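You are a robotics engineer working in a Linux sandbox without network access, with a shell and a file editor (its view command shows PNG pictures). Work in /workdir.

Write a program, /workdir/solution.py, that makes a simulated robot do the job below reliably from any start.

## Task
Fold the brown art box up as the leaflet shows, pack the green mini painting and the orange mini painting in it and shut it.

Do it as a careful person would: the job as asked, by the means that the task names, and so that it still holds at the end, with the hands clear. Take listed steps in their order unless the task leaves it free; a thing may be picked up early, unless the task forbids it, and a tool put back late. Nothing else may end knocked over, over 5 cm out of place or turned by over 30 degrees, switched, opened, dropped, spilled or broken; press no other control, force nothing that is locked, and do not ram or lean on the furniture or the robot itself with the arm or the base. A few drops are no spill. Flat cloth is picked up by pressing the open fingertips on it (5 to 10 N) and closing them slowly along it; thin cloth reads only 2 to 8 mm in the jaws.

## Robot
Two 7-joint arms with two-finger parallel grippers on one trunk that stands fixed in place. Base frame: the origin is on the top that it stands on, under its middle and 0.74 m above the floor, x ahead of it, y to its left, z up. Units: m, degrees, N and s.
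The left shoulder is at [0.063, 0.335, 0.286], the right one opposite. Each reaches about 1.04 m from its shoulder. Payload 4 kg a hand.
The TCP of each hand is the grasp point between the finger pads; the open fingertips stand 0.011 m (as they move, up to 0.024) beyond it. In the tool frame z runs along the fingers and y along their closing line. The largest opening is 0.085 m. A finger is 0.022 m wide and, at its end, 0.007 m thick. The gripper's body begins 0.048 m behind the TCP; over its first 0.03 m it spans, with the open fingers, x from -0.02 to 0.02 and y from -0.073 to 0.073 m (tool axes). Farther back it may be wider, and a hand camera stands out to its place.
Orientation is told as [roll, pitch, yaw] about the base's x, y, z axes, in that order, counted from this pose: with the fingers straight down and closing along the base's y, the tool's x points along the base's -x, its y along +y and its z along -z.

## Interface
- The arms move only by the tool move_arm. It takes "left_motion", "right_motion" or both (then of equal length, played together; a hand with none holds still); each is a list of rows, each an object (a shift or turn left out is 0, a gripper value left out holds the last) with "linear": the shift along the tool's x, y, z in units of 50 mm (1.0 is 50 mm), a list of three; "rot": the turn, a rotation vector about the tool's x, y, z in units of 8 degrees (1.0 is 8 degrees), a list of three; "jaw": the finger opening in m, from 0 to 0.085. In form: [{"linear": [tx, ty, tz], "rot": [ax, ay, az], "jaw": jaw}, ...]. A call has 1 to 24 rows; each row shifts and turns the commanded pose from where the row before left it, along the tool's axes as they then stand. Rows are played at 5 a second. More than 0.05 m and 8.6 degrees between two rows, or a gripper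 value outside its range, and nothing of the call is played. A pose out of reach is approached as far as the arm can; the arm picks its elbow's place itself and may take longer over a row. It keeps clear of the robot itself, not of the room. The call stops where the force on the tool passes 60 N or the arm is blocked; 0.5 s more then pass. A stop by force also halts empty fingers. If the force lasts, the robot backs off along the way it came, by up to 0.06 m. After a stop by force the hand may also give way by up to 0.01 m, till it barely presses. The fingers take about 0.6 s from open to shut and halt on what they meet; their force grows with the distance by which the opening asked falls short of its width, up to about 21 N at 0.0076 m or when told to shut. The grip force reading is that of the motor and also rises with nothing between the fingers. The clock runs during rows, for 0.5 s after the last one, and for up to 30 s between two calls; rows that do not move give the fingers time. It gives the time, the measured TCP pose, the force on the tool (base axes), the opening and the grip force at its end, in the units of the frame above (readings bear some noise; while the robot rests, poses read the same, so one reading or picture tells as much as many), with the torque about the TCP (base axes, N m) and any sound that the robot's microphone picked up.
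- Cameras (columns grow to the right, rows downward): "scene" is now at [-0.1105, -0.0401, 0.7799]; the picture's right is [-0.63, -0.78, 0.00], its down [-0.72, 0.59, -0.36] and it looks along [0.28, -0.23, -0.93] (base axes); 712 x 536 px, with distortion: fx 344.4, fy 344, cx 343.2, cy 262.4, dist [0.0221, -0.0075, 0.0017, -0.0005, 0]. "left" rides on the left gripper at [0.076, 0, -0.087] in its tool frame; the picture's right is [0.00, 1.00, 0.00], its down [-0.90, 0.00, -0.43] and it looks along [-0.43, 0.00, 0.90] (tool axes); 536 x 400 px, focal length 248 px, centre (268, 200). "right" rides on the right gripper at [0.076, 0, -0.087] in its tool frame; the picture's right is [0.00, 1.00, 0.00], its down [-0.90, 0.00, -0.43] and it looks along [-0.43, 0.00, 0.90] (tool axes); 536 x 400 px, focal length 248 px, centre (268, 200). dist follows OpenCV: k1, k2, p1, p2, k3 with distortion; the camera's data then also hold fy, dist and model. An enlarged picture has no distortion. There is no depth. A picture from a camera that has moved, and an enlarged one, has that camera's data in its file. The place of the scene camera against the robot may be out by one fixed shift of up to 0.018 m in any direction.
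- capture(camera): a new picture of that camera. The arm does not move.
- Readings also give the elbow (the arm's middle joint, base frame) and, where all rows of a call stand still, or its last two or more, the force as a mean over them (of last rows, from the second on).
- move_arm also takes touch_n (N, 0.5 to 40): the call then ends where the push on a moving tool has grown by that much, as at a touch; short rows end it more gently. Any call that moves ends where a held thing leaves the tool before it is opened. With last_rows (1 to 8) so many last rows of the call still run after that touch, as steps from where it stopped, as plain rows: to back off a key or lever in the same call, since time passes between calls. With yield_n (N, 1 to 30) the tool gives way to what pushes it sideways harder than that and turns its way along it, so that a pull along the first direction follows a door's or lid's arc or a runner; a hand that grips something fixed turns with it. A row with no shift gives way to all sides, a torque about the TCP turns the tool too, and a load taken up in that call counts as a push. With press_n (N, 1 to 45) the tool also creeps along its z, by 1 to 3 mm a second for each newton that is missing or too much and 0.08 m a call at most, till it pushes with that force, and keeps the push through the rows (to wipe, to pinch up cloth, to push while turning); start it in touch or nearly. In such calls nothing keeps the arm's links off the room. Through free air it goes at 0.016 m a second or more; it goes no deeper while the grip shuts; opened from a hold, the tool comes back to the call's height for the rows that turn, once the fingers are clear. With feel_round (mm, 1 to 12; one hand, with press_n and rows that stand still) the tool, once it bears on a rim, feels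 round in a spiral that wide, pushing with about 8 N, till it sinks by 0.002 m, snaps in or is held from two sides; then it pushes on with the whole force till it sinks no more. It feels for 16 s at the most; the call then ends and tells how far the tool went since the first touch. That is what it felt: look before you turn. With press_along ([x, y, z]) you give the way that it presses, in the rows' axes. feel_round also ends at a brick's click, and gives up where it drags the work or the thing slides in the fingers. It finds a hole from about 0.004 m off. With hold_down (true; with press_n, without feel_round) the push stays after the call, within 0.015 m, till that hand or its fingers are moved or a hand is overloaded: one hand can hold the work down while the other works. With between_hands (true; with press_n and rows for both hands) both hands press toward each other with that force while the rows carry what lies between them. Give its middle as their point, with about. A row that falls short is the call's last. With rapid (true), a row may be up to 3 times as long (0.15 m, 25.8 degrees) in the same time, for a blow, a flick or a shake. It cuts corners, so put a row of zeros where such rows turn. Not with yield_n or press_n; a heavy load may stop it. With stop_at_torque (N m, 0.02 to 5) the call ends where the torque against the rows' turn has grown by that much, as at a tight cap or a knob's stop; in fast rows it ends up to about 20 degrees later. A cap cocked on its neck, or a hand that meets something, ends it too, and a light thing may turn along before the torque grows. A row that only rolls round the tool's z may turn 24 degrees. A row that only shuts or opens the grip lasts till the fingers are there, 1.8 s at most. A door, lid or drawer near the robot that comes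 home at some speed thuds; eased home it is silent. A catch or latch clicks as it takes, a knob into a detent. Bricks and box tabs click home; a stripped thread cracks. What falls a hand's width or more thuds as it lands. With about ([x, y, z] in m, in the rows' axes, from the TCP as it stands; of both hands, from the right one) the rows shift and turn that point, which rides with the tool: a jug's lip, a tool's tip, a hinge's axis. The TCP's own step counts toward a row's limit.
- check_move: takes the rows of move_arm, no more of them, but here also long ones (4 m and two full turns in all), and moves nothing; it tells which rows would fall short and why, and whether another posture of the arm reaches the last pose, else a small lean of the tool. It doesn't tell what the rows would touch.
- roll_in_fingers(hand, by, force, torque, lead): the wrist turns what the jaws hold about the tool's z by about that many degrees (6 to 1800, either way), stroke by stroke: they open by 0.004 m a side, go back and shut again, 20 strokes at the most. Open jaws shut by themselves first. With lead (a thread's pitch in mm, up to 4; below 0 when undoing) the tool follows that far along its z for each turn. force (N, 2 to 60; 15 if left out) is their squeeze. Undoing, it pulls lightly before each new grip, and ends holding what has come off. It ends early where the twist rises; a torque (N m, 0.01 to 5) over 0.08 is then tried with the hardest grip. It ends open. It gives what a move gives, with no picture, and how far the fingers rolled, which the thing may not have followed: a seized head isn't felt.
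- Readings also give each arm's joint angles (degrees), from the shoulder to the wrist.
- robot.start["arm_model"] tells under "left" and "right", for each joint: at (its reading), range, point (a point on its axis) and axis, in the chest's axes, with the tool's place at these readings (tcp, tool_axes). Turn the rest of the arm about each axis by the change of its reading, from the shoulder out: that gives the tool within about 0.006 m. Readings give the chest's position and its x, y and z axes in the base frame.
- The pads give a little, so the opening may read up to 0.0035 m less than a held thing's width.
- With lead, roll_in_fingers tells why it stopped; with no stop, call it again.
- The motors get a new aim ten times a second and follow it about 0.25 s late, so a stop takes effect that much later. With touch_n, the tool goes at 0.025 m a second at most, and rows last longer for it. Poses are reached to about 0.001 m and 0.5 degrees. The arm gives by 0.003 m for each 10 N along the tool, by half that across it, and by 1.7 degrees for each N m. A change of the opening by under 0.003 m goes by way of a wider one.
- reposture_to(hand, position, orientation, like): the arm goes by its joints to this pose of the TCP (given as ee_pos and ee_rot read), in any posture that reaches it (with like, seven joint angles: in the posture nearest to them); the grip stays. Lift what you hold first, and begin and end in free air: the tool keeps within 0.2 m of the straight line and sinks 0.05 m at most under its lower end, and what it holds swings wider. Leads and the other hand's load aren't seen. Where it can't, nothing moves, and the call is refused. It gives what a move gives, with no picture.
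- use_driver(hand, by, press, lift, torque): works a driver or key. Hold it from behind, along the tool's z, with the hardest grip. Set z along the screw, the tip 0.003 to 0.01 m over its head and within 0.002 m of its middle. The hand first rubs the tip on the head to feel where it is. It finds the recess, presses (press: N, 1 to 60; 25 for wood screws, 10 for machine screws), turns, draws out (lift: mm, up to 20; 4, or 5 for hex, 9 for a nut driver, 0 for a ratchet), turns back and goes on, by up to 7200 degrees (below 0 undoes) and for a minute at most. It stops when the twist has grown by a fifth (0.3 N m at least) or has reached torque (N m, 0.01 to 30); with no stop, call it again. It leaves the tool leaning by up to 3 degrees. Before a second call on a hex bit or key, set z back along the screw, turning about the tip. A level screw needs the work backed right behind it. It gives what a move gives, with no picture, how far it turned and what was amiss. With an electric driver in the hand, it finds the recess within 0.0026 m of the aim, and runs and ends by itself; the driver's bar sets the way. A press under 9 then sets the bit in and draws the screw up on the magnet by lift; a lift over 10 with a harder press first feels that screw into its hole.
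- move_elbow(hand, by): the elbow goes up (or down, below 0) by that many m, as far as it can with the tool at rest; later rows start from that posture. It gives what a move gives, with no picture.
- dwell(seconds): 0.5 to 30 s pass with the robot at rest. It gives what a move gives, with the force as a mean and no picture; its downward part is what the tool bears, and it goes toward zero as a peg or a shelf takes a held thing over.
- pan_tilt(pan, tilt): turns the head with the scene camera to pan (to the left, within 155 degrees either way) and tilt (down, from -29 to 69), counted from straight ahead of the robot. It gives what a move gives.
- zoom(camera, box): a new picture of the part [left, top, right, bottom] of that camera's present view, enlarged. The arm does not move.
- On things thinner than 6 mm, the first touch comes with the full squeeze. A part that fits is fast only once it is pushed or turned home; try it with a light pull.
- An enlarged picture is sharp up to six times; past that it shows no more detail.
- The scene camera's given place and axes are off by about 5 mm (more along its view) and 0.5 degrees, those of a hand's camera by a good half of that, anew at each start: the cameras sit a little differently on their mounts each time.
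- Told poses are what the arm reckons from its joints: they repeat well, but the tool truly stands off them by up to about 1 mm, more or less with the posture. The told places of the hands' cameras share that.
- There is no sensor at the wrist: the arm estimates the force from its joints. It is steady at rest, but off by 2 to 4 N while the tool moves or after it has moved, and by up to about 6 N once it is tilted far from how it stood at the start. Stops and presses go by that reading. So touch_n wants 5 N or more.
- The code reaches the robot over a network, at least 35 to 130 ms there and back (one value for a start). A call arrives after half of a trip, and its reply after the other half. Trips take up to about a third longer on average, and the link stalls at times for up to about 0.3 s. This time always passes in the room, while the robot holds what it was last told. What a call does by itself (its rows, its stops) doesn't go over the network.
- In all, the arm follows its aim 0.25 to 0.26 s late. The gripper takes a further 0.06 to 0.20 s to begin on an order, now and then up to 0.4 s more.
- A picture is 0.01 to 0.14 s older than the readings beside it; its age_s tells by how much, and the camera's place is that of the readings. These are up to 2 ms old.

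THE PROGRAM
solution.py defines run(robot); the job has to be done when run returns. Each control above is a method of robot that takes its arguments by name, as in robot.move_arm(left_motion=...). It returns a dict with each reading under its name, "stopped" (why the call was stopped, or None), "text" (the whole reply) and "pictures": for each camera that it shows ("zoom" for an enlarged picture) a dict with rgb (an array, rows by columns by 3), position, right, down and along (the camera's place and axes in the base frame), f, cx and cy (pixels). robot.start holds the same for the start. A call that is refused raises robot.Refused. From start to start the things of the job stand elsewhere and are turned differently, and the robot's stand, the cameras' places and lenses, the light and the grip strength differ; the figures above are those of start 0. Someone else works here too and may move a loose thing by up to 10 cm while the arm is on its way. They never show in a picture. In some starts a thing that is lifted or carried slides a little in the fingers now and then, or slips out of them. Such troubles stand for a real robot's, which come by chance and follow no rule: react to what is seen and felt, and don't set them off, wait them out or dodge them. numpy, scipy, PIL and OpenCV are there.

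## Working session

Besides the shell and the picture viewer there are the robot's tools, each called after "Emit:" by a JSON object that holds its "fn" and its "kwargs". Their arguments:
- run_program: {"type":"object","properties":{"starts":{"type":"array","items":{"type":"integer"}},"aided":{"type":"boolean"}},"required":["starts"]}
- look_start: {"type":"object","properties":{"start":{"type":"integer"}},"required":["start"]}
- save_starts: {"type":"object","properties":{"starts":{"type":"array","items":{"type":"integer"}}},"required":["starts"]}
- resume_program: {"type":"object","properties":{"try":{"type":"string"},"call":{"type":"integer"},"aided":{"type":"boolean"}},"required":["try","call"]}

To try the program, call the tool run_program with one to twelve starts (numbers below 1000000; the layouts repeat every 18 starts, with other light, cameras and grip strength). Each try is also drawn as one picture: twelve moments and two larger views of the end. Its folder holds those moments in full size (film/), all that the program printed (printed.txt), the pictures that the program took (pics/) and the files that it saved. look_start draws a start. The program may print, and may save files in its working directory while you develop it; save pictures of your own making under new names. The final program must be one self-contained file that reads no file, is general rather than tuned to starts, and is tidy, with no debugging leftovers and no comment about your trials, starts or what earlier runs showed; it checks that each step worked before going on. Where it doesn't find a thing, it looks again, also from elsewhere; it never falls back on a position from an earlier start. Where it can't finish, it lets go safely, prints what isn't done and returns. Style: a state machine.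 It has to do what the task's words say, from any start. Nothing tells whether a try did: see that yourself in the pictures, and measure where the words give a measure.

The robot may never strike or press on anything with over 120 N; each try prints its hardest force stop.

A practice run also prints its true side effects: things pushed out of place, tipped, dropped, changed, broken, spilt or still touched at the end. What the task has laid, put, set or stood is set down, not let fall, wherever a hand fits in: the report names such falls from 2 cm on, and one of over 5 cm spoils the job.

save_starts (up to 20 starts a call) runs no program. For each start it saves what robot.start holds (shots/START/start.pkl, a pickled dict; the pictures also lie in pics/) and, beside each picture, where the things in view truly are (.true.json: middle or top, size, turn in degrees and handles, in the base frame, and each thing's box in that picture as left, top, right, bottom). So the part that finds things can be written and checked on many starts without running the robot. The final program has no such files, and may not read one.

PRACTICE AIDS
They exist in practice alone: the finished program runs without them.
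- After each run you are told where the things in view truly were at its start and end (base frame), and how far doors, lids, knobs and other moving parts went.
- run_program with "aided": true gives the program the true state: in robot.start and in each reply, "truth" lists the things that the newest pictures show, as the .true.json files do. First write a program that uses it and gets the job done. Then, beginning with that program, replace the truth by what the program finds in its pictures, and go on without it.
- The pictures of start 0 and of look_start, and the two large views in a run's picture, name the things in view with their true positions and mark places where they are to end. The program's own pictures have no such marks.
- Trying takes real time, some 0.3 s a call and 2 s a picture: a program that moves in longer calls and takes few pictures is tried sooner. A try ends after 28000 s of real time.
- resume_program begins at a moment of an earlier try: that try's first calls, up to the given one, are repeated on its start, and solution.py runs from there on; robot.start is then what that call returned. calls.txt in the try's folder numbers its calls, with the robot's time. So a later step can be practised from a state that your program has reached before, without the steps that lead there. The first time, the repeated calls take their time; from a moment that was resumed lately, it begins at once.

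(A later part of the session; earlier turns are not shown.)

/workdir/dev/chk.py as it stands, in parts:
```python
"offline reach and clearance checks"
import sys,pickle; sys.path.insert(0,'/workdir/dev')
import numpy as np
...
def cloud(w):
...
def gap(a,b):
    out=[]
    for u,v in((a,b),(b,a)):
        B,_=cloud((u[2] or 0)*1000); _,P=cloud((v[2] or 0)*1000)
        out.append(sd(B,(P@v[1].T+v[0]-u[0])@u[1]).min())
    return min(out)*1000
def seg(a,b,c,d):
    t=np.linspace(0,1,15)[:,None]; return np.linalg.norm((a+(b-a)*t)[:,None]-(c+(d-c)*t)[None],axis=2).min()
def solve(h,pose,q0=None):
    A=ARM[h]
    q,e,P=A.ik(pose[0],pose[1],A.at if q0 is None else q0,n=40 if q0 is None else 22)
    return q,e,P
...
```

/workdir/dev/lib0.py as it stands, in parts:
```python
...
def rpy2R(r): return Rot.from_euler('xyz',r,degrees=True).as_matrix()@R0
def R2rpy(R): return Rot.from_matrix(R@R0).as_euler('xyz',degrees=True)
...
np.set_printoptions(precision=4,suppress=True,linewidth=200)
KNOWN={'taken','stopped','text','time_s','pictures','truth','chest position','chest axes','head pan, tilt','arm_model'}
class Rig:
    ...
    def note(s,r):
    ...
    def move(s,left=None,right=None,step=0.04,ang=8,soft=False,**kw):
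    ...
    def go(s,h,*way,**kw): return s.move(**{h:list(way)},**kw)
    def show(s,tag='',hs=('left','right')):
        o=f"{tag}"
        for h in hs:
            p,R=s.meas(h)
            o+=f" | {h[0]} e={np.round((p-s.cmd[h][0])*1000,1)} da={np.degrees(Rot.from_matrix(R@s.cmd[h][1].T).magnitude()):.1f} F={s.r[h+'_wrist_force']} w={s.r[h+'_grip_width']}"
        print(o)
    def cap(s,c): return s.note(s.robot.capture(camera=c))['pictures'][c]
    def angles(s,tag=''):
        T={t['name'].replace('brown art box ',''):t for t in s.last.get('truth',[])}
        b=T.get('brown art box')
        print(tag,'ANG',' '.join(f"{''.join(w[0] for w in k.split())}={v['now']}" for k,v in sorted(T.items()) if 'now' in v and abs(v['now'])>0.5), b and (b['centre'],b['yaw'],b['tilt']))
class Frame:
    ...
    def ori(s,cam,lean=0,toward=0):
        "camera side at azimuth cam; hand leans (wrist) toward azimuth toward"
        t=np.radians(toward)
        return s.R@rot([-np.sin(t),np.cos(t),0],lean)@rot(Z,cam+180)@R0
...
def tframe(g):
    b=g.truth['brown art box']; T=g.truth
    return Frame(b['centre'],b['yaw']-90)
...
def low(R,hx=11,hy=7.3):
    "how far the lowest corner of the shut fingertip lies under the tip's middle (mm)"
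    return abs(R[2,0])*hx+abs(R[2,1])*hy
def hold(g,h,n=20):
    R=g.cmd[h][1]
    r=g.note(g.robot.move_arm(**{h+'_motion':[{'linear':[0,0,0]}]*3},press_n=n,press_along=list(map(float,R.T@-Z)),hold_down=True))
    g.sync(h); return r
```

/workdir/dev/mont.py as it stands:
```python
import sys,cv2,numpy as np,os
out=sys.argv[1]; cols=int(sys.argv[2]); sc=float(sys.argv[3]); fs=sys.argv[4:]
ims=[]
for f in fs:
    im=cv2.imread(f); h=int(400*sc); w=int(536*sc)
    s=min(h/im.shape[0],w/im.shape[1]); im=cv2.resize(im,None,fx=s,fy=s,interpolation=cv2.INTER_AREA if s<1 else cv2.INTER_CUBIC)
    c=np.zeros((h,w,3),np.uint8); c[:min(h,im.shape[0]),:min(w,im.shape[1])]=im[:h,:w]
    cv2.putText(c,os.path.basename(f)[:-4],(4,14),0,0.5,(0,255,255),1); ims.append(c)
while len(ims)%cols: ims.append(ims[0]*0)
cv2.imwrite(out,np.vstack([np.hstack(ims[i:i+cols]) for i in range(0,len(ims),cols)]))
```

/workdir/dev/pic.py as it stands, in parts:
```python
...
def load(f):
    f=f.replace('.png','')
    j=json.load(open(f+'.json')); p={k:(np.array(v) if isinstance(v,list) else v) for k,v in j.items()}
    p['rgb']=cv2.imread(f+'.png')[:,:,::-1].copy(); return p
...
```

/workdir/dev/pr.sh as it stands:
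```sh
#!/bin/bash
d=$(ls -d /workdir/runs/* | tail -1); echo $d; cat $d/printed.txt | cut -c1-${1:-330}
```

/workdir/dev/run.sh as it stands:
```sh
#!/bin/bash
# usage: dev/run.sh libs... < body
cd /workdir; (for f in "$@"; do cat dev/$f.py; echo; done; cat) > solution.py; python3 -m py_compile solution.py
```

```bash
cd /workdir; for t in 010 013 014; do sed -n '/^def run/,$p' runs/${t}_start10/solution.py; done; cat runs/014_start10/printed.txt | cut -c1-250 | tail -30; python3 - <<'E'
import json,glob
for f in glob.glob('/workdir/shots/10/**/*scene*.true.json',recursive=True):
    for t in json.load(open(f))['things']: print(t)
E
```

```text
def run(robot):
    g=Rig(robot); B=Frame([0.261,-0.120],-1.1)
    R=B.ori(-60,15,-60); L=B.ori(90); zr=3+low(R)
    g.move(right=[tip(B.p(20,-25,40),R,0.0),tip(B.p(20,-25,zr+2),R)],left=[tip(B.p(0,130,60),L,0.0),tip(B.p(0,136,10),L)])
    hold(g,'right',30); g.show()
    g.go('left',tip(B.p(0,136,-0.5),L),tip(B.p(0,125,-0.5),L),step=0.005); g.show()
    arc=lambda a,r:tip(B.p(0,76.5+11+r*np.cos(np.radians(a)),r*np.sin(np.radians(a))-0.5),L)
    for aa in((5,10),(15,20),(25,30),(35,40),(45,50),(55,60),(65,70),(80,90)):
        g.go('left',*[arc(a,37) for a in aa]); g.show(aa); g.cap('left'); g.angles()
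    g.go('left',tip(B.p(0,135,25),L),step=0.01); g.show(); g.cap('left'); g.angles()
def run(robot):
    g=Rig(robot); B=Frame([0.261,-0.121],-1.1)
    R=B.ori(-100,10,-100); zr=3+low(R)
    g.go('right',tip(B.p(20,-25,20),g.cmd['right'][1]),tip(B.p(10,-60,20),R),tip(B.p(10,-60,zr+2),R)); hold(g,'right',25)
    L=B.ori(90)
    def ear(a,r=38,z=14):
        u=np.array([np.cos(np.radians(a)),-np.sin(np.radians(a))]); n=np.array([-u[1],u[0]])
        q=np.array([63.3,79])+r*u+n*(1.5+11*abs(n[1])+7*abs(n[0]))
        return tip(B.p(q[0],q[1],z),L)
    g.go('left',tip(B.p(0,130,30),L),ear(-40))
    for a in(45,90,120,140,160):
        g.go('left',*[ear(b) for b in list(range(-30 if a==45 else 10,a,10))+[a]]); g.show(a,['left']); g.cap('left'); g.angles()
        g.go('left',*[ear(b) for b in list(range(0,a,10))[::-1]]); g.cap('left'); g.angles('   back')
    g.go('left',tip(B.p(100,100,100),L));g.cap('left'); g.angles('   up')
def run(robot):
    g=Rig(robot); B=Frame([0.261,-0.121],-1.1)
    R=B.ori(-90,8,-10); zr=3+low(R)
    g.go('right',tip(B.p(20,-25,20),g.cmd['right'][1]),tip(B.p(10,-60,20),R),tip(B.p(10,-60,zr+2),R)); hold(g,'right',25)
    L=B.ori(90)
    def ear(a,r=38,z=14):
        u=np.array([np.cos(np.radians(a)),-np.sin(np.radians(a))]); n=np.array([-u[1],u[0]])
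        q=np.array([63.3,79])+r*u+n*(1.5+11*abs(n[1])+7*abs(n[0]))
        return tip(B.p(q[0],q[1],z),L)
    g.go('left',tip(B.p(0,130,30),L),ear(-40))
    for a in(45,90,120,140,160):
        g.go('left',*[ear(b) for b in list(range(-30 if a==45 else 10,a,10))+[a]]); g.show(a,['left']); g.cap('left'); g.angles()
        g.go('left',*[ear(b) for b in list(range(0,a,10))[::-1]]); g.cap('left'); g.angles('   back')
    g.go('left',tip(B.p(100,100,100),L));g.cap('left'); g.angles('   up')
45 | l e=[1.  0.9 0.2] da=0.1 F=[0.1, 0.6, 2.3] w=0.0
 ANG rbe=-33.3 rfe=41.1 rs=89.9 ([0.261, -0.121, 0.002], 89.0, 0)
   back ANG rbe=-33.3 rfe=5.9 rs=83.3 ([0.261, -0.121, 0.002], 89.0, 0)
90 | l e=[ 0.5  0.3 -0.3] da=0.1 F=[0.0, 1.0, 1.6] w=0.0
 ANG rbe=-33.3 rfe=99.8 rs=90.3 ([0.261, -0.121, 0.002], 89.0, 0)
   back ANG rbe=-33.3 rfe=48.9 rs=83.4 ([0.261, -0.121, 0.002], 89.0, 0)
120 | l e=[2.5 0.7 0.7] da=0.5 F=[2.6, 0.7, 0.5] w=0.0
 ANG rbe=-33.3 rfe=121.1 rs=83.7 ([0.261, -0.121, 0.002], 89.0, 0)
   back ANG rbe=-33.3 rfe=60.8 rs=80.1 ([0.261, -0.121, 0.002], 89.0, 0)
140 | l e=[ 7.4 -0.9  0.6] da=2.0 F=[9.2, -4.8, 0.2] w=0.0
 ANG rbe=-33.2 rfe=131.5 rs=80.0 ([0.261, -0.121, 0.002], 89.0, 0)
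   back ANG rbe=-33.2 rfe=67.2 rs=80.0 ([0.261, -0.121, 0.002], 89.0, 0)
160 | l e=[10.1 -3.   1.6] da=3.3 F=[15.9, -9.0, -1.3] w=0.0
 ANG rbe=-32.9 rfe=144.8 rs=80.0 ([0.259, -0.12, 0.002], 90.0, 0)
   back ANG rbe=-32.8 rfe=74.1 rs=80.0 ([0.259, -0.12, 0.002], 90.0, 0)
   up ANG rbe=-32.8 rfe=74.1 rs=80.0 ([0.259, -0.12, 0.002], 90.0, 0)
{'name': 'brown art box', 'centre': [0.206, -0.118, 0.002], 'size': [0.153, 0.133, 0.003], 'yaw': 89.0, 'tilt': 0, 'foot_top_z': [0.0, 0.003], 'box': [343, 246, 419, 305]}
{'name': 'green mini painting', 'centre': [0.229, -0.307, 0.008], 'size': [0.051, 0.076, 0.016], 'yaw': 177.0, 'tilt': 0, 'foot_top_z': [0.0, 0.016], 'box': [444, 247, 483, 271]}
{'name': 'brown art box inside', 'top': [0.204, -0.118, 0.003], 'size': [0.126, 0.096], 'yaw': 89.0}
{'name': 'orange mini painting', 'centre': [0.141, 0.145, 0.008], 'size': [0.051, 0.076, 0.016], 'yaw': 171.0, 'tilt': 0, 'foot_top_z': [0.0, 0.016], 'box': [239, 296, 279, 325]}
{'name': 'brown art box right front ear', 'centre': [0.298, -0.022, 0.002], 'handles': [[0.319, -0.027, 0.002]], 'moves': 'turns', 'axis': [-0.02, -1.0, 0.0], 'pivot': [0.271, -0.021, 0.002], 'now': -0.0, 'shut_open': [90.0, 0.0], 'box': [325, 228, 342, 251]}
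{'name': 'brown art box inner wall', 'centre': [0.344, -0.121, 0.002], 'handles': [[0.357, -0.121, 0.002]], 'moves': 'turns', 'axis': [-0.02, -1.0, 0.0], 'pivot': [0.323, -0.12, 0.002], 'now': 0.0, 'shut_open': [90.0, 0.0], 'box': [343, 210, 407, 229]}
{'name': 'brown art box wall top', 'centre': [0.319, -0.12, 0.002], 'moves': 'turns', 'axis': [-0.02, -1.0, 0.0], 'pivot': [0.316, -0.12, 0.002], 'now': -0.0, 'shut_open': [90.0, 0.0], 'box': [343, 226, 407, 232]}
{'name': 'brown art box front wall', 'centre': [0.294, -0.12, 0.002], 'moves': 'turns', 'axis': [-0.02, -1.0, 0.0], 'pivot': [0.273, -0.119, 0.002], 'now': -0.0, 'shut_open': [90.0, 0.0], 'box': [342, 229, 411, 248]}
{'name': 'brown art box right side', 'centre': [0.208, -0.02, 0.002], 'moves': 'turns', 'axis': [1.0, -0.02, 0.0], 'pivot': [0.208, -0.042, 0.002], 'now': 0.0, 'shut_open': [90.0, 0.0], 'box': [325, 250, 347, 305]}
{'name': 'brown art box left front ear', 'centre': [0.295, -0.218, 0.002], 'handles': [[0.316, -0.209, 0.002]], 'moves': 'turns', 'axis': [-0.02, -1.0, 0.0], 'pivot': [0.267, -0.218, 0.002], 'now': -0.0, 'shut_open': [90.0, 0.0], 'box': [409, 224, 428, 247]}
{'name': 'brown art box left side', 'centre': [0.204, -0.216, 0.002], 'moves': 'turns', 'axis': [-1.0, 0.02, 0.0], 'pivot': [0.205, -0.195, 0.002], 'now': 0.0, 'shut_open': [90.0, 0.0], 'box': [411, 246, 438, 301]}
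{'name': 'brown art box right back ear', 'centre': [0.12, -0.019, 0.002], 'handles': [[0.102, -0.022, 0.002]], 'moves': 'turns', 'axis': [0.02, 1.0, 0.0], 'pivot': [0.145, -0.018, 0.002], 'now': 0.0, 'shut_open': [90.0, 0.0], 'box': [327, 304, 347, 328]}
{'name': 'brown art box back wall', 'centre': [0.118, -0.116, 0.002], 'moves': 'turns', 'axis': [0.02, 1.0, 0.0], 'pivot': [0.14, -0.117, 0.002], 'now': -0.0, 'shut_open': [90.0, 0.0], 'box': [347, 301, 421, 325]}
{'name': 'brown art box left back ear', 'centre': [0.117, -0.214, 0.002], 'handles': [[0.099, -0.205, 0.002]], 'moves': 'turns', 'axis': [0.02, 1.0, 0.0], 'pivot': [0.141, -0.216, 0.002], 'now': 0.0, 'shut_open': [90.0, 0.0], 'box': [419, 300, 439, 324]}
{'name': 'brown art box right lid wing', 'centre': [0.034, -0.027, 0.002], 'handles': [[0.024, -0.016, 0.002]], 'moves': 'turns', 'axis': [1.0, -0.02, 0.0], 'pivot': [0.036, -0.043, 0.002], 'now': 0.0, 'shut_open': [90.0, 0.0], 'box': [344, 328, 352, 355]}
{'name': 'brown art box lid', 'centre': [0.035, -0.115, 0.002], 'moves': 'turns', 'axis': [0.02, 1.0, 0.0], 'pivot': [0.097, -0.116, 0.002], 'now': -0.0, 'shut_open': [90.0, 0.0], 'box': [350, 322, 427, 388]}
```

```bash
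cd /workdir; cat > dev/fake.py <<'E'
"dry run: plays a program's rows kinematically, reports reach and hand clearance per call"
import sys,pickle,json,glob,importlib.util,traceback; sys.path.insert(0,'/workdir/dev')
from chk import *
from lib0 import rpy2R,R2rpy
class Refused(Exception): pass
class Fake:
    Refused=Refused
    def __init__(s,start=10,poses=None,quiet=False):
        s.start=pickle.load(open(f'/workdir/shots/{start}/start.pkl','rb')); s.start['text']=''
        s.P={h:[np.array(s.start[h+'_ee_pos']),rpy2R(s.start[h+'_ee_rot']),0.085] for h in('left','right')}
        s.q={h:np.radians(s.start[h+'_joint angles']) for h in s.P}; s.t=0; s.n=0; s.quiet=quiet
        if poses:
            for h in poses: s.P[h]=list(poses[h]); s.q[h]=solve(h,poses[h])[0]
        s.start.update(s.reply())
    def reply(s):
        r={'stopped':None,'text':'','time_s':s.t,'pictures':s.start['pictures'],'truth':[]}
        for h in s.P:
            r[h+'_ee_pos']=list(s.P[h][0]); r[h+'_ee_rot']=list(R2rpy(s.P[h][1])); r[h+'_wrist_force']=[0,0,0]; r[h+'_grip_width']=s.P[h][2]; r[h+'_ft_torque']=[0,0,0]
            r[h+'_joint angles']=list(np.degrees(s.q[h])); r[h+'_grasp_force']=0
        return r
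    def move_arm(s,left_motion=None,right_motion=None,**kw):
        M={'left':left_motion,'right':right_motion}; n=len(left_motion or right_motion); G=[];Q={h:[] for h in M};E={h:0 for h in M};F=[];Zm=[]
        for i in range(n):
            PP={}
            for h in M:
                if M[h]:
                    w=M[h][i]; p,R,j=s.P[h]
                    s.P[h]=[p+R@np.array(w.get('linear',[0,0,0]))*0.05,R@Rot.from_rotvec(np.radians(np.array(w.get('rot',[0,0,0]))*8)).as_matrix(),w.get('jaw',j)]
            if i%3 and i<n-1: continue
            for h in M:
                q,e,P=solve(h,s.P[h],s.q[h]); q=s.q[h]+(q-s.q[h]+np.pi)%(2*np.pi)-np.pi; s.q[h]=q; Q[h].append(np.degrees(q)); E[h]=max(E[h],e); PP[h]=P
                Zm.append((cloud(s.P[h][2]*1000)[1]@s.P[h][1].T+s.P[h][0])[:,2].min()*1000)
            G.append(gap(s.P['left'],s.P['right']))
            F.append(min(seg(PP['left'][a],PP['left'][b],PP['right'][c],PP['right'][d]) for a,b in((3,5),(5,6)) for c,d in((3,5),(5,6)))*1000-100)
        s.t+=0.2*n+0.5; s.n+=1
        fr=[f for f in traceback.extract_stack() if 'solution' in f.filename and f.name not in('move','go','note')][-1]
        o=f'{s.n:3d} t{s.t:4.0f} {fr.name}:{fr.lineno} n{n} gap {min(G):.0f} arms {min(F):.0f} z {min(Zm):.0f}'; bad=min(G)<12 or min(F)<15
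        for h in M:
            q=np.array(Q[h]); o+=f" | {h[0]} e{E[h]*1000:.0f} j4 {q[:,3].min():.0f}..{q[:,3].max():.0f} j6 {q[:,5].min():.0f}..{q[:,5].max():.0f} j7 {q[:,6].min():.0f}..{q[:,6].max():.0f}"
            bad|=E[h]>0.002 or q[:,3].max()>143 or q[:,3].min()<15 or abs(q[:,5]).max()>112 or abs(q[:,6]).max()>165
        if bad or not s.quiet: print(o+(' <<<<' if bad else ''))
        return s.reply()
    def dwell(s,seconds): s.t+=seconds; return s.reply()
    def capture(s,camera): return s.reply()
    def pan_tilt(s,**k): return s.reply()
def load():
    sp=importlib.util.spec_from_file_location('solution','/workdir/solution.py'); m=importlib.util.module_from_spec(sp); sp.loader.exec_module(m); return m
E
cat > dev/lib1.py <<'E'
HAND={1:'left',-1:'right'}
def cs(a): return np.cos(np.radians(a)),np.sin(np.radians(a))
def ext(w): return np.interp(w,[0,20,40,60,85],[24,23.3,21.3,17.8,11])
def at(B,xyz,R,w=0,off=(0,0)):
    "pose with the point off (tool x,y in mm) of the fingertips' plane at xyz of the box"
    return (B.p(*xyz)-R@np.array([off[0],off[1],ext(w)])/1000,R,w/1000)
def lift(g,h,z=0.12):
    p,R=g.cmd[h]; return (np.array([p[0],p[1],max(p[2],z)]),R)
def holder(B,s,x=20,y=40,z=None,cam=60,lean=15,toward=60):
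    R=B.ori(cam*s,lean,toward*s)
    return at(B,(x,y*s,3+low(R)+2 if z is None else z),R)
def wait(g,t): g.note(g.robot.dwell(seconds=t))
def look(g,h,tag=''): g.cap(h); g.angles(tag)
def raise_side(g,B,s,over=147):
    h,o=HAND[s],HAND[-s]; V=B.ori(90*s); L=B.ori(90*s,15,90*s)
    lead=lambda y,z,R: at(B,(0,y*s,z),R,0,(-11,0))
    arc=lambda a,r,R,dz=0: lead(76.5+r*cs(a)[0],dz+r*cs(a)[1],R)
    g.move(**{o:[holder(B,-s,z=70),holder(B,-s)],h:[lead(127,70,V),lead(127,8,V)]})
    hold(g,o,28)
    g.go(h,lead(127,-0.5,V),lead(113.5,-0.5,V),step=0.005); g.show('push')
    g.go(h,*[arc(a,37,V,-0.5) for a in range(5,61,5)]); g.show('60')
    W=[]
    for a in list(range(70,over,8))+[over]:
        R=B.ori(90*s,min(15,(a-60)/3),90*s); c,sn=cs(a)
        W.append(lead(76.5+35*c+1.5*sn,1.5+35*sn-1.5*c,R))
    g.go(h,*W); g.show('over'); look(g,h)
    wait(g,4)
    g.go(h,*W[::-1][1:],lead(110,70,V)); look(g,h,'rest')
def fold_ear(g,B,s,e,over=152):
    h=HAND[s]; R=B.ori(0,0,0); z=22
    def pose(x,y,w,z=z):
        "working finger's pad face at y, its middle at x"
        return at(B,(x*e,(y+w/2)*s,z),R,w)
    def on(a,r=34,w=60):
        c,sn=cs(a); back=12.5*np.clip((100-a)/20,0,1)
        return (63.3+r*c+1.5*sn+11,76.5-r*sn+1.5*c+back,w)
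    x0=on(-25)
    g.go(h,pose(*x0,z=65),pose(*x0))
    W=[pose(*on(a)) for a in range(-10,121,13)]
    reach=24; c,sn=cs(180-over); yi=76.5-reach*sn/c-1.5/c; mid=(78+yi)/2; x=63.3-reach+11
    g.go(h,*W,pose(x,mid-27,54),pose(x,mid-20,40),pose(x,mid-13,26),pose(x,yi,78-yi),pose(x,yi,78-yi)); g.show('ear',[h]); look(g,h)
    wait(g,4)
    g.go(h,pose(x,mid-20,40),pose(x+3,mid-30,60),pose(x+12,mid-36,60),pose(x+24,mid-38,60,z=30),pose(x+28,mid-38,60,z=65)); look(g,h,'rest')
def drag(g,B,h,d,x=20):
    R=B.ori(-90)
    g.go(h,(B.p(x,0,50),R,0.085),(B.p(x,0,9.7),R))
    g.go(h,(B.p(x+d[0],d[1],9.7),R),step=0.01); g.go(h,(B.p(x+d[0],d[1],70),R))
E
dev/run.sh lib0 lib1 <<'E'
def run(robot):
    g=Rig(robot); B=Frame([0.261,-0.120],-1.1)
    g.go('left',([0.33,0.12,0.15],B.ori(-90)),([0.33,0.12,0.15],B.ori(0)),([0.33,0.10,0.12],B.ori(90),0))
    drag(g,B,'right',(72,0)); g.cap('right'); B=tframe(g) if g.truth else Frame([0.32,-0.12],0); print(B.c,B.yaw)
    raise_side(g,B,1)
    g.go('right',lift(g,'right',0.09))
    raise_side(g,B,-1)
    fold_ear(g,B,-1,1); fold_ear(g,B,-1,-1)
E
python3 - <<'E'
import sys; sys.path.insert(0,'/workdir/dev')
from fake import *
m=load(); B=m.Frame([0.261,-0.120],-1.1)
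m.Rig.show=m.Rig.angles=lambda *a:0
m.run(Fake(10,{'right':(B.p(20,0,60),B.ori(-80),0.085),'left':(np.array([0.29,0.05,0.2]),B.ori(180),0.085)}))
E
sed -n 1,20p runs/005_start10/calls.txt | cut -c1-150; sed -n '/^def run/,$p' runs/005_start10/solution.py | head -20
```

```text
1 4.2 s reposture_to
2 18.2 s reposture_to
3 19.6 s move_arm
4 20.4 s move_arm
5 21.2 s move_arm
6 21.9 s move_arm
7 22.7 s move_arm
8 23.5 s move_arm
9 24.2 s move_arm
10 26.6 s move_arm
11 27.8 s move_arm
12 27.9 s capture
def run(robot):
    g=Rig(robot); B=tframe(g)
    R=B.ori(-80); L=B.ori(90)
    repo(g,'right',(B.p(10,0,150),R),[50,25,0,130,0,20,-150]); print(g.r['right_joint angles']); g.show()
    repo(g,'left',([0.29,0.05,0.2],L),[50,25,0,110,0,40,-140]); print(g.r['left_joint angles']); g.show()
    g.go('right',(B.p(10,0,20),R,0.085)); g.show()
    for z in(15,14,13,12,11,10):
        g.go('right',(B.p(10,0,z),R)); g.show(z)
    g.go('right',(B.p(95,0,10),R),step=0.01); g.show('drag')
    g.go('right',(B.p(95,0,100),R)); g.cap('right'); g.angles()Traceback (most recent call last):
  File "<stdin>", line 5, in <module>
  File "/workdir/solution.py", line 151, in run
    g.go('left',([0.33,0.12,0.15],B.ori(-90)),([0.33,0.12,0.15],B.ori(0)),([0.33,0.10,0.12],B.ori(90),0))
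    ~~~~^^^^^^^^^^^^^^^^^^^^^^^^^^^^^^^^^^^^^^^^^^^^^^^^^^^^^^^^^^^^^^^^^^^^^^^^^^^^^^^^^^^^^^^^^^^^^^^^^
  File "/workdir/solution.py", line 56, in go
    def go(s,h,*way,**kw): return s.move(**{h:list(way)},**kw)
                                  ~~~~~~^^^^^^^^^^^^^^^^^^^^^^
  File "/workdir/solution.py", line 49, in move
    r=s.note(s.robot.move_arm(**{h+'_motion':s.rows(h,P[h][i:i+24]) for h in P},**kw))
             ~~~~~~~~~~~~~~~~^^^^^^^^^^^^^^^^^^^^^^^^^^^^^^^^^^^^^^^^^^^^^^^^^^^^^^^^
  File "/workdir/dev/fake.py", line 28, in move_arm
    s.P[h]=[p+R@np.array(w.get('linear',[0,0,0]))*0.05,R@Rot.from_rotvec(np.radians(np.array(w.get('rot',[0,0,0]))*8)).as_matrix(),w.get('jaw',j)]
                                                         ^^^
NameError: name 'Rot' is not defined
```

```bash
cd /workdir; sed -i 's/^from lib0 import rpy2R,R2rpy/from lib0 import rpy2R,R2rpy,Rot/' dev/fake.py
dev/run.sh lib0 lib1 <<'E'
def run(robot):
    g=Rig(robot); B=Frame([0.261,-0.120],-1.1)
    g.go('left',([0.33,0.10,0.15],B.ori(90),0))
    drag(g,B,'right',(72,0)); g.cap('right'); B=tframe(g) if g.truth else Frame([0.32,-0.12],0); print(B.c,B.yaw)
    raise_side(g,B,1)
    g.go('right',lift(g,'right',0.09))
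    raise_side(g,B,-1)
    fold_ear(g,B,-1,1); fold_ear(g,B,-1,-1)
E
cat > /tmp/t.py <<'E'
import sys; sys.path.insert(0,'/workdir/dev')
from fake import *
m=load(); B=m.Frame([0.261,-0.120],-1.1)
m.Rig.show=m.Rig.angles=lambda *a:0
f=Fake(10,{'right':(B.p(95,0,100),B.ori(-80),0.085),'left':(np.array([0.29,0.05,0.2]),B.ori(90),0.085)})
m.run(f)
E
python3 /tmp/t.py
```

```text
  1 t   1 run:151 n3 gap 96 arms 96 z 89 | l e0 j4 113..117 j6 44..51 j7 -139..-131 | r e0 j4 119..119 j6 35..35 j7 -118..-116
  2 t   3 drag:146 n5 gap 117 arms 122 z -1 | l e0 j4 117..117 j6 44..44 j7 -130..-129 | r e0 j4 124..134 j6 11..30 j7 -131..-121
  3 t   5 drag:147 n8 gap 126 arms 122 z -1 | l e0 j4 117..117 j6 44..44 j7 -129..-128 | r e0 j4 123..132 j6 12..19 j7 -129..-124
  4 t   6 drag:147 n2 gap 122 arms 123 z 29 | l e0 j4 117..117 j6 44..44 j7 -128..-128 | r e0 j4 121..123 j6 24..29 j7 -124..-124
[ 0.32 -0.12  0.  ] 0
  5 t   8 raise_side:118 n7 gap 82 arms 105 z 5 | l e0 j4 113..116 j6 28..42 j7 -138..-132 | r e0 j4 123..127 j6 22..31 j7 -113..-57
  6 t   9 hold:98 n3 gap 95 arms 119 z 5 | l e0 j4 114..114 j6 28..28 j7 -138..-138 | r e0 j4 127..127 j6 23..24 j7 -51..-47
  7 t  10 raise_side:120 n5 gap 82 arms 106 z -0 | l e0 j4 112..114 j6 28..28 j7 -139..-138 | r e0 j4 127..127 j6 25..26 j7 -45..-42
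  8 t  13 raise_side:121 n12 gap 65 arms 90 z 3 | l e0 j4 109..112 j6 29..35 j7 -141..-139 | r e0 j4 127..127 j6 26..26 j7 -42..-41
  9 t  16 raise_side:126 n11 gap 46 arms 84 z 5 | l e0 j4 111..117 j6 18..31 j7 -137..-115 | r e0 j4 127..127 j6 26..26 j7 -41..-41
 10 t  23 raise_side:128 n12 gap 49 arms 86 z 5 | l e0 j4 109..117 j6 18..40 j7 -135..-111 | r e0 j4 127..127 j6 26..26 j7 -41..-41
 11 t  24 run:154 n2 gap 78 arms 103 z 34 | l e0 j4 109..109 j6 40..40 j7 -138..-137 | r e0 j4 125..127 j6 31..36 j7 -51..-46
 12 t  25 raise_side:118 n7 gap 80 arms 105 z 5 | l e0 j4 102..108 j6 31..39 j7 -130..-88 | r e0 j4 128..139 j6 12..34 j7 -82..-58
 13 t  26 hold:98 n3 gap 95 arms 119 z 5 | l e0 j4 102..102 j6 32..33 j7 -85..-83 | r e0 j4 139..139 j6 12..12 j7 -85..-83
 14 t  28 raise_side:120 n5 gap 82 arms 106 z -1 | l e0 j4 103..103 j6 33..33 j7 -82..-81 | r e0 j4 139..139 j6 10..10 j7 -89..-86
 15 t  31 raise_side:121 n12 gap 65 arms 90 z 3 | l e0 j4 103..103 j6 33..33 j7 -81..-81 | r e0 j4 136..139 j6 11..18 j7 -101..-91
 16 t  34 raise_side:126 n11 gap 46 arms 84 z 5 | l e0 j4 103..103 j6 33..33 j7 -81..-81 | r e0 j4 137..139 j6 9..17 j7 -96..-60
 17 t  40 raise_side:128 n12 gap 49 arms 86 z 5 | l e0 j4 103..103 j6 33..33 j7 -81..-81 | r e0 j4 135..139 j6 11..28 j7 -92..-52
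 18 t  44 fold_ear:138 n14 gap 77 arms 112 z 5 | l e0 j4 103..103 j6 33..33 j7 -81..-81 | r e0 j4 119..134 j6 25..32 j7 -88..-13
 19 t  48 fold_ear:141 n16 gap 14 arms 49 z 5 | l e0 j4 103..103 j6 33..33 j7 -81..-81 | r e0 j4 119..126 j6 22..26 j7 -21..-13
 20 t  53 fold_ear:143 n5 gap 5 arms 45 z 5 | l e0 j4 103..103 j6 33..33 j7 -81..-81 | r e0 j4 119..126 j6 22..33 j7 -21..-21 <<<<
 21 t  55 fold_ear:138 n7 gap 19 arms 63 z 5 | l e0 j4 103..103 j6 33..33 j7 -81..-81 | r e0 j4 126..156 j6 -2..29 j7 -22..-21 <<<<
 22 t  59 fold_ear:141 n16 gap 39 arms 74 z 5 | l e0 j4 103..103 j6 33..33 j7 -81..-81 | r e0 j4 142..156 j6 -2..12 j7 -26..-23 <<<<
 23 t  64 fold_ear:143 n5 gap 39 arms 74 z 5 | l e0 j4 103..103 j6 33..33 j7 -81..-81 | r e0 j4 142..144 j6 11..20 j7 -32..-26 <<<<
```

```bash
cd /workdir; python3 - <<'E'
s=open('dev/lib1.py').read()
s=s.replace("def holder(B,s,x=20,y=40,z=None,cam=60,lean=15,toward=60):","def holder(B,s,x=10,y=44,z=None,cam=80,lean=17,toward=80):")
a=s.index('def fold_ear'); b=s.index('def drag')
s=s[:a]+'''def fold_ear(g,B,s,e,over=152):
    h=HAND[s]; lean=18 if (s,e)==(-1,-1) else 0; R=B.ori(0,lean,0); z=24
    def pose(x,y,w,z=z):
        "working finger's pad face at y, its middle at x"
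        return at(B,(x*e,(y+w/2)*s,z),R,w)
    def on(a,r=33,w=52):
        c,sn=cs(a); back=12.5*np.clip((100-a)/20,0,1)
        return (63.3+r*c+1.5*sn+11+np.tan(np.radians(lean))*18*np.clip((120-a)/30,0,1),76.5-r*sn+1.5*c+back,w)
    x0=on(-28)
    g.go(h,pose(*x0,z=70),pose(*x0))
    W=[pose(*on(a)) for a in range(-10,121,13)]
    reach=24; c,sn=cs(180-over); yi=76.5-reach*sn/c-1.5/c; mid=(78+yi)/2; x=63.3-reach+11
    g.go(h,*W,pose(x,mid-24,48),pose(x,mid-18,36),pose(x,mid-12,24),pose(x,yi,78-yi),pose(x,yi,78-yi)); g.show('ear',[h]); look(g,h)
    wait(g,4)
    g.go(h,pose(x,mid-14,28),pose(x,mid-22,44),pose(x,mid-26,52),pose(x+8,mid-30,52),pose(x+20,mid-30,52,z=34),pose(x+26,mid-30,52,z=70)); look(g,h,'rest')
'''+s[b:]
open('dev/lib1.py','w').write(s)
E
dev/run.sh lib0 lib1 <<'E'
def run(robot):
    g=Rig(robot); B=Frame([0.261,-0.120],-1.1)
    g.go('left',([0.33,0.10,0.15],B.ori(90),0))
    drag(g,B,'right',(85,0)); g.cap('right'); B=tframe(g) if g.truth else Frame([0.32,-0.12],0); print(B.c,B.yaw)
    raise_side(g,B,1)
    g.go('right',lift(g,'right',0.09))
    raise_side(g,B,-1)
    fold_ear(g,B,-1,1); fold_ear(g,B,-1,-1)
    g.go('left',lift(g,'left',0.1),([0.32,0.03,0.1],g.cmd['left'][1]))
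    g.go('right',holder(B,-1,z=70),holder(B,-1)); hold(g,'right',20)
    fold_ear(g,B,1,-1); fold_ear(g,B,1,1)
E
python3 /tmp/t.py | tail -20
```

```text
 13 t  26 hold:98 n3 gap 106 arms 131 z 5 | l e0 j4 111..111 j6 20..21 j7 -98..-95 | r e0 j4 139..139 j6 12..12 j7 -85..-83
 14 t  27 raise_side:120 n5 gap 93 arms 117 z -1 | l e0 j4 111..111 j6 22..22 j7 -93..-91 | r e0 j4 139..139 j6 10..10 j7 -89..-86
 15 t  30 raise_side:121 n12 gap 76 arms 101 z 3 | l e0 j4 111..111 j6 22..23 j7 -90..-90 | r e0 j4 136..139 j6 11..18 j7 -101..-90
 16 t  33 raise_side:126 n11 gap 57 arms 95 z 5 | l e0 j4 111..111 j6 23..23 j7 -90..-90 | r e0 j4 137..139 j6 9..17 j7 -96..-60
 17 t  40 raise_side:128 n12 gap 60 arms 97 z 5 | l e0 j4 111..111 j6 23..23 j7 -90..-90 | r e0 j4 135..139 j6 11..28 j7 -92..-52
 18 t  43 fold_ear:138 n14 gap 99 arms 125 z 5 | l e0 j4 111..111 j6 23..23 j7 -90..-90 | r e0 j4 119..134 j6 26..33 j7 -88..-14
 19 t  47 fold_ear:141 n16 gap 25 arms 66 z 5 | l e0 j4 111..111 j6 23..23 j7 -90..-90 | r e0 j4 119..126 j6 23..27 j7 -21..-13
 20 t  53 fold_ear:143 n6 gap 23 arms 64 z 5 | l e0 j4 111..111 j6 23..23 j7 -90..-90 | r e0 j4 119..126 j6 23..34 j7 -21..-21
 21 t  54 fold_ear:138 n7 gap 35 arms 85 z 5 | l e0 j4 111..111 j6 23..23 j7 -90..-90 | r e0 j4 123..140 j6 27..38 j7 -19..-6
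 22 t  58 fold_ear:141 n16 gap 31 arms 63 z 5 | l e0 j4 111..111 j6 23..23 j7 -90..-90 | r e0 j4 126..140 j6 27..38 j7 -11..-6
 23 t  64 fold_ear:143 n6 gap 27 arms 60 z 5 | l e0 j4 111..111 j6 23..23 j7 -90..-90 | r e0 j4 126..129 j6 36..43 j7 -15..-11
 24 t  65 run:157 n5 gap 29 arms 66 z 39 | l e0 j4 110..123 j6 28..29 j7 -95..-85 | r e0 j4 129..129 j6 43..43 j7 -15..-15
 25 t  68 run:158 n13 gap 132 arms 162 z 5 | l e0 j4 123..123 j6 28..28 j7 -85..-85 | r e0 j4 128..135 j6 19..43 j7 -51..-18
 26 t  70 hold:98 n3 gap 152 arms 191 z 5 | l e0 j4 123..123 j6 28..28 j7 -85..-85 | r e0 j4 135..135 j6 20..20 j7 -35..-34
 27 t  73 fold_ear:138 n13 gap 111 arms 155 z 5 | l e0 j4 121..123 j6 24..32 j7 -83..-62 | r e0 j4 135..135 j6 20..21 j7 -34..-33
 28 t  76 fold_ear:141 n16 gap 36 arms 77 z 5 | l e0 j4 108..122 j6 25..34 j7 -64..-59 | r e0 j4 135..135 j6 21..21 j7 -33..-33
 29 t  82 fold_ear:143 n6 gap 36 arms 76 z 5 | l e0 j4 108..108 j6 33..40 j7 -62..-59 | r e0 j4 135..135 j6 21..21 j7 -33..-33
 30 t  84 fold_ear:138 n7 gap 43 arms 92 z 5 | l e0 j4 98..107 j6 39..44 j7 -57..-39 | r e0 j4 135..135 j6 21..21 j7 -33..-33
 31 t  88 fold_ear:141 n16 gap 25 arms 66 z 5 | l e0 j4 94..97 j6 40..42 j7 -49..-40 | r e0 j4 135..135 j6 21..21 j7 -33..-33
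 32 t  93 fold_ear:143 n6 gap 23 arms 64 z 5 | l e0 j4 91..97 j6 41..49 j7 -49..-47 | r e0 j4 135..135 j6 21..21 j7 -33..-33
```

Emit:
{"fn": "resume_program", "kwargs": {"try": "005_start10", "call": 12, "aided": true}}

```text
start 10: the program crashed; ended at 104 s after 38 calls; force stops 1, the hardest at 60 N; side effects: art box is still touched; picture: runs/018_start10/film.png
truly, at the start (base frame, m): brown art box middle [0.206, -0.118, 0.002], turned 89.0 degrees; green mini painting middle [0.229, -0.307, 0.008], turned 177.0 degrees; brown art box inside top [0.204, -0.118, 0.003], turned 89.0 degrees; orange mini painting middle [0.141, 0.145, 0.008], turned 171.0 degrees; brown art box right front ear middle [0.298, -0.022, 0.002], turned to -0.0 degrees (shut 90.0, open 0.0); brown art box inner wall middle [0.344, -0.121, 0.002], turned to 0.0 degrees (shut 90.0, open 0.0); brown art box wall top middle [0.319, -0.12, 0.002], turned to -0.0 degrees (shut 90.0, open 0.0); brown art box front wall middle [0.294, -0.12, 0.002], turned to -0.0 degrees (shut 90.0, open 0.0); brown art box right side middle [0.208, -0.02, 0.002], turned to 0.0 degrees (shut 90.0, open 0.0); brown art box left front ear middle [0.295, -0.218, 0.002], turned to -0.0 degrees (shut 90.0, open 0.0); brown art box left side middle [0.204, -0.216, 0.002], turned to 0.0 degrees (shut 90.0, open 0.0); brown art box right back ear middle [0.12, -0.019, 0.002], turned to 0.0 degrees (shut 90.0, open 0.0); brown art box back wall middle [0.118, -0.116, 0.002], turned to -0.0 degrees (shut 90.0, open 0.0); brown art box left back ear middle [0.117, -0.214, 0.002], turned to 0.0 degrees (shut 90.0, open 0.0); brown art box right lid wing middle [0.034, -0.027, 0.002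], turned to 0.0 degrees (shut 90.0, open 0.0); brown art box lid middle [0.035, -0.115, 0.002], turned to -0.0 degrees (shut 90.0, open 0.0)
truly, at the end (base frame, m): brown art box middle [0.317, -0.12, 0.002], turned 87.0 degrees; green mini painting middle [0.277, -0.241, 0.008], turned 173.0 degrees; brown art box inside top [0.316, -0.12, 0.003], turned 87.0 degrees; orange mini painting middle [0.141, 0.145, 0.008], turned 171.0 degrees; brown art box left side middle [0.314, -0.2, 0.023], turned to 81.5 degrees (shut 90.0, open 0.0); brown art box left front ear middle [0.379, -0.176, 0.027], turned to 88.8 degrees (shut 90.0, open 0.0); brown art box left back ear middle [0.253, -0.173, 0.026], turned to 94.0 degrees (shut 90.0, open 0.0); brown art box front wall middle [0.406, -0.124, 0.002], turned to 0.1 degrees (shut 90.0, open 0.0); brown art box right side middle [0.321, -0.04, 0.023], turned to 81.2 degrees (shut 90.0, open 0.0); brown art box wall top middle [0.43, -0.125, 0.002], turned to 0.3 degrees (shut 90.0, open 0.0); brown art box back wall middle [0.229, -0.116, 0.002], turned to -0.0 degrees (shut 90.0, open 0.0); brown art box right back ear middle [0.234, -0.036, 0.023], turned to -0.9 degrees (shut 90.0, open 0.0); brown art box right front ear middle [0.411, -0.044, 0.023], turned to -0.9 degrees (shut 90.0, open 0.0); brown art box inner wall middle [0.455, -0.126, 0.002], turned to 0.0 degrees (shut 90.0, open 0.0); brown art box left lid wing middle [0.14, -0.2, 0.002], turned to 0.1 degrees (shut 90.0, open 0.0); brown art box lid middle [0.146, -0.112, 0.002], turned to 0.0 degrees (shut 90.0, open 0.0)
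truly, parts that move: brown art box right front ear turns from 90 (shut) to 0 (open) degrees: -0 at the start, -14.6 to -0 on the way, -0.9 at the end; brown art box inner wall turns from 90 (shut) to 0 (open) degrees: 0 at the start, 0 to 0.1 on the way, 0 at the end; brown art box wall top turns from 90 (shut) to 0 (open) degrees: -0 at the start, -0 to 0.4 on the way, 0.3 at the end; brown art box front wall turns from 90 (shut) to 0 (open) degrees: -0 at the start, -0.1 to 0.1 on the way, 0.1 at the end; brown art box right side turns from 90 (shut) to 0 (open) degrees: 0 at the start, 0 to 141.4 on the way, 81.2 at the end; brown art box left front ear turns from 90 (shut) to 0 (open) degrees: -0 at the start, -29 to 153.2 on the way, 88.8 at the end; brown art box left side turns from 90 (shut) to 0 (open) degrees: 0 at the start, 0 to 146.9 on the way, 81.5 at the end; brown art box right back ear turns from 90 (shut) to 0 (open) degrees: 0 at the start, -14.6 to 0.2 on the way, -0.9 at the end
 0.  -0.5  0. ] da=0.2 F=[-2.2, -1.9, 28.8] w=0.0
over | l e=[-0.7  2.3  3.3] da=0.3 F=[-1.2, 7.5, 7.9] w=0.0 | r e=[ 0.  -0.6  0. ] da=0.2 F=[-2.2, -1.6, 28.8] w=0.0
 ANG rbe=-8.8 rfe=-8.8 rs=139.5 ([0.317, -0.122, 0.001], 89.0, 0)
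rest ANG rbe=-0.9 rfe=-0.9 rs=81.3 ([0.318, -0.122, 0.002], 89.0, 0)
push | l e=[0. 0. 0.] da=0.1 F=[-6.0, 5.8, 29.3] w=0.0 | r e=[-0.4 -6.9  0.5] da=0.7 F=[-1.1, -18.9, 28.3] w=0.0
60 | l e=[ 1.2  3.2 -0.3] da=0.4 F=[-3.4, 12.1, 29.1] w=0.0 | r e=[ -4.  -12.   -4.6] da=1.7 F=[-2.3, -27.7, 15.2] w=0.0
over | l e=[ 1.4  3.2 -0.3] da=0.5 F=[-3.5, 11.9, 29.3] w=0.0 | r e=[-0.2 -4.9 -3.7] da=0.7 F=[-1.3, -15.5, 16.0] w=0.0
 ANG lbe=-16.4 lfe=-16.5 ls=143.0 rbe=-0.9 rfe=-0.9 rs=81.3 ([0.317, -0.118, 0.001], 87.0, 0)
rest ANG lbe=-12.5 lfe=-12.5 ls=84.3 rbe=-0.9 rfe=-0.9 rs=81.2 ([0.317, -0.118, 0.002], 87.0, 0)
ear | r e=[-0.6 -1.3 -9.2] da=0.5 F=[-1.2, 0.0, 0.3] w=0.0151
 ANG lbe=-12.5 lfe=153.2 ls=88.7 rbe=-0.9 rfe=-0.9 rs=81.2 ([0.318, -0.119, 0.002], 87.0, 0)
rest ANG lbe=-12.5 lfe=89.0 ls=82.0 rbe=-0.9 rfe=-0.9 rs=81.2 ([0.318, -0.12, 0.002], 87.0, 0)
ear | r e=[-2.  -3.9 -4.7] da=1.1 F=[-1.4, -5.0, 15.2] w=0.018
 ANG lbe=161.0 lfe=88.9 ls=87.7 rbe=-0.9 rfe=-0.9 rs=81.2 ([0.318, -0.12, 0.002], 87.0, 0)
rest ANG lbe=94.2 lfe=88.9 ls=81.5 rbe=-0.9 rfe=-0.9 rs=81.2 ([0.318, -0.121, 0.002], 87.0, 0)
  >>> stops so far 1, the hardest at 60 N
  >>> stopped in row 13 (right hand) the force on the tool passed its limit at 60 N (the readings are from after the stop); the commanded pose is now the measured one
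STOPPED stopped in row 13 (right hand): the force on the tool passed its limit at 60 N (the readings are from after the stop); the commanded pose is now the measured one
Traceback (most recent call last):
  File "solution.py", line 158, in run
    g.go('right',holder(B,-1,z=70),holder(B,-1)); hold(g,'right',20)
    ~~~~^^^^^^^^^^^^^^^^^^^^^^^^^^^^^^^^^^^^^^^^
  File "solution.py", line 56, in go
    def go(s,h,*way,**kw): return s.move(**{h:list(way)},**kw)
                                  ~~~~~~^^^^^^^^^^^^^^^^^^^^^^
  File "solution.py", line 52, in move
    if 'touch_n' not in kw and not soft: raise RuntimeError('stopped')
                                         ^^^^^^^^^^^^^^^^^^^^^^^^^^^^^
RuntimeError: stopped
```

```bash
cd /workdir; dev/pr.sh 200
```

```text
/workdir/runs/018_start10
[ 0.318 -0.121  0.   ] -1.0
push | l e=[-0.4  5.8  0.6] da=0.7 F=[-0.2, 10.3, 6.4] w=0.0 | r e=[ 0.  -0.1  0. ] da=0.2 F=[-2.0, -0.9, 29.1] w=0.0
60 | l e=[-0.4  3.2  0.8] da=0.4 F=[-3.2, 6.5, 4.2] w=0.0 | r e=[ 0.  -0.5  0. ] da=0.2 F=[-2.2, -1.9, 28.8] w=0.0
over | l e=[-0.7  2.3  3.3] da=0.3 F=[-1.2, 7.5, 7.9] w=0.0 | r e=[ 0.  -0.6  0. ] da=0.2 F=[-2.2, -1.6, 28.8] w=0.0
 ANG rbe=-8.8 rfe=-8.8 rs=139.5 ([0.317, -0.122, 0.001], 89.0, 0)
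rest ANG rbe=-0.9 rfe=-0.9 rs=81.3 ([0.318, -0.122, 0.002], 89.0, 0)
push | l e=[0. 0. 0.] da=0.1 F=[-6.0, 5.8, 29.3] w=0.0 | r e=[-0.4 -6.9  0.5] da=0.7 F=[-1.1, -18.9, 28.3] w=0.0
60 | l e=[ 1.2  3.2 -0.3] da=0.4 F=[-3.4, 12.1, 29.1] w=0.0 | r e=[ -4.  -12.   -4.6] da=1.7 F=[-2.3, -27.7, 15.2] w=0.0
over | l e=[ 1.4  3.2 -0.3] da=0.5 F=[-3.5, 11.9, 29.3] w=0.0 | r e=[-0.2 -4.9 -3.7] da=0.7 F=[-1.3, -15.5, 16.0] w=0.0
 ANG lbe=-16.4 lfe=-16.5 ls=143.0 rbe=-0.9 rfe=-0.9 rs=81.3 ([0.317, -0.118, 0.001], 87.0, 0)
rest ANG lbe=-12.5 lfe=-12.5 ls=84.3 rbe=-0.9 rfe=-0.9 rs=81.2 ([0.317, -0.118, 0.002], 87.0, 0)
ear | r e=[-0.6 -1.3 -9.2] da=0.5 F=[-1.2, 0.0, 0.3] w=0.0151
 ANG lbe=-12.5 lfe=153.2 ls=88.7 rbe=-0.9 rfe=-0.9 rs=81.2 ([0.318, -0.119, 0.002], 87.0, 0)
rest ANG lbe=-12.5 lfe=89.0 ls=82.0 rbe=-0.9 rfe=-0.9 rs=81.2 ([0.318, -0.12, 0.002], 87.0, 0)
ear | r e=[-2.  -3.9 -4.7] da=1.1 F=[-1.4, -5.0, 15.2] w=0.018
 ANG lbe=161.0 lfe=88.9 ls=87.7 rbe=-0.9 rfe=-0.9 rs=81.2 ([0.318, -0.12, 0.002], 87.0, 0)
rest ANG lbe=94.2 lfe=88.9 ls=81.5 rbe=-0.9 rfe=-0.9 rs=81.2 ([0.318, -0.121, 0.002], 87.0, 0)
  >>> stops so far 1, the hardest at 60 N
  >>> stopped in row 13 (right hand) the force on the tool passed its limit at 60 N (the readings are from after the stop); the commanded pose is now the measured one
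STOPPED stopped in row 13 (right hand): the force on the tool passed its limit at 60 N (the readings are from after the stop); the commanded pose is now the measured one
Traceback (most recent call last):
  File "solution.py", line 158, in run
    g.go('right',holder(B,-1,z=70),holder(B,-1)); hold(g,'right',20)
    ~~~~^^^^^^^^^^^^^^^^^^^^^^^^^^^^^^^^^^^^^^^^
  File "solution.py", line 56, in go
    def go(s,h,*way,**kw): return s.move(**{h:list(way)},**kw)
                                  ~~~~~~^^^^^^^^^^^^^^^^^^^^^^
  File "solution.py", line 52, in move
    if 'touch_n' not in kw and not soft: raise RuntimeError('stopped')
                                         ^^^^^^^^^^^^^^^^^^^^^^^^^^^^^
RuntimeError: stopped
```

View /workdir/runs/018_start10/film.png

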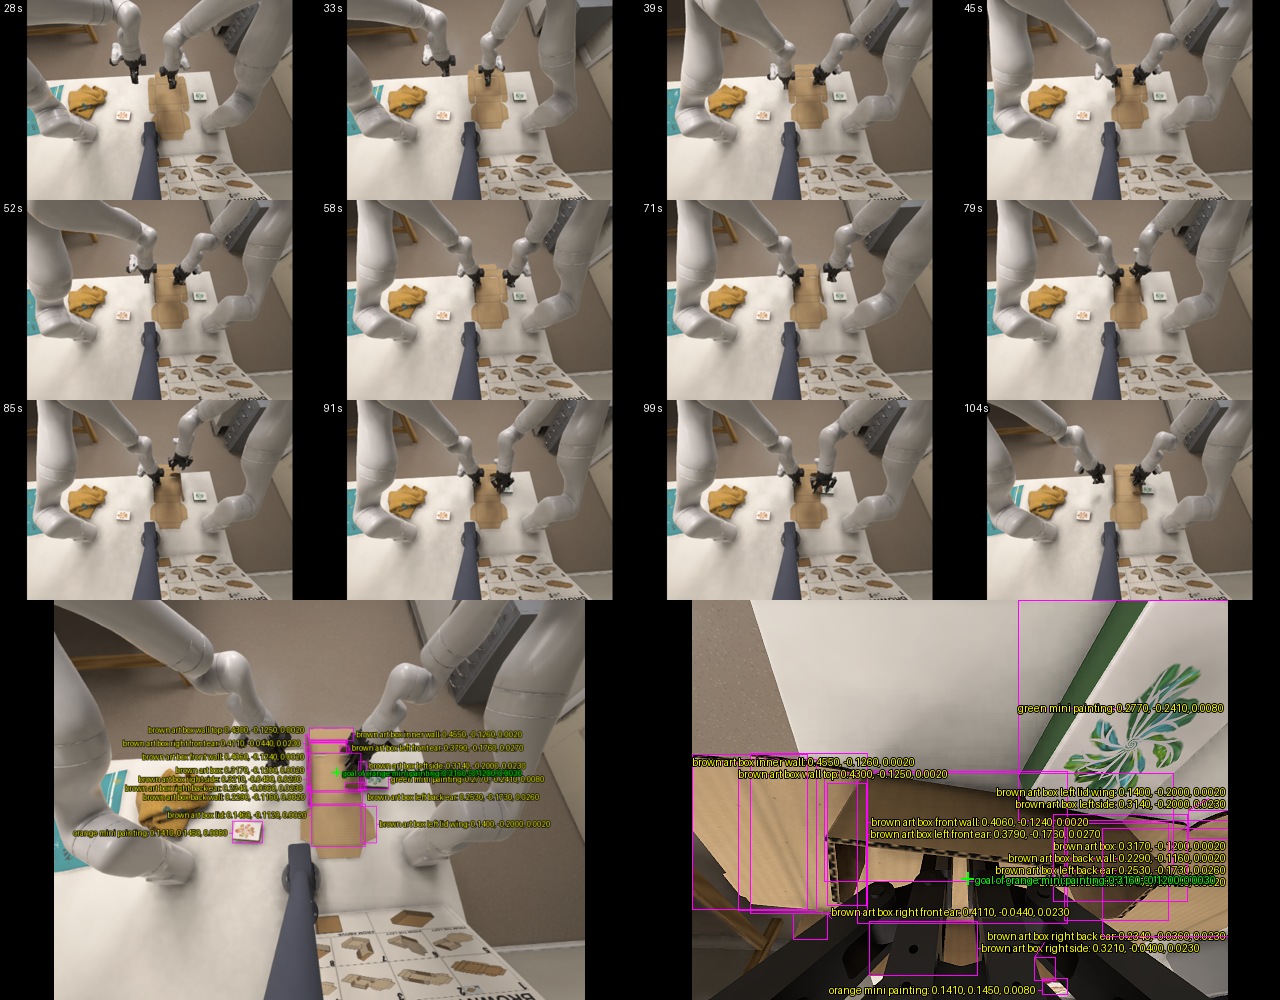

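```bash
cd /workdir; ls runs/018_start10/pics/*.png; python3 dev/mont.py /tmp/m.png 3 1 $(ls runs/018_start10/pics/*.png | tail -9)
```

```text
runs/018_start10/pics/016_right.png
runs/018_start10/pics/022_right.png
runs/018_start10/pics/030_left.png
runs/018_start10/pics/034_left.png
runs/018_start10/pics/043_right.png
runs/018_start10/pics/047_right.png
runs/018_start10/pics/051_right.png
runs/018_start10/pics/055_right.png
runs/018_start10/pics/059_right.png
runs/018_start10/pics/063_right.png
```

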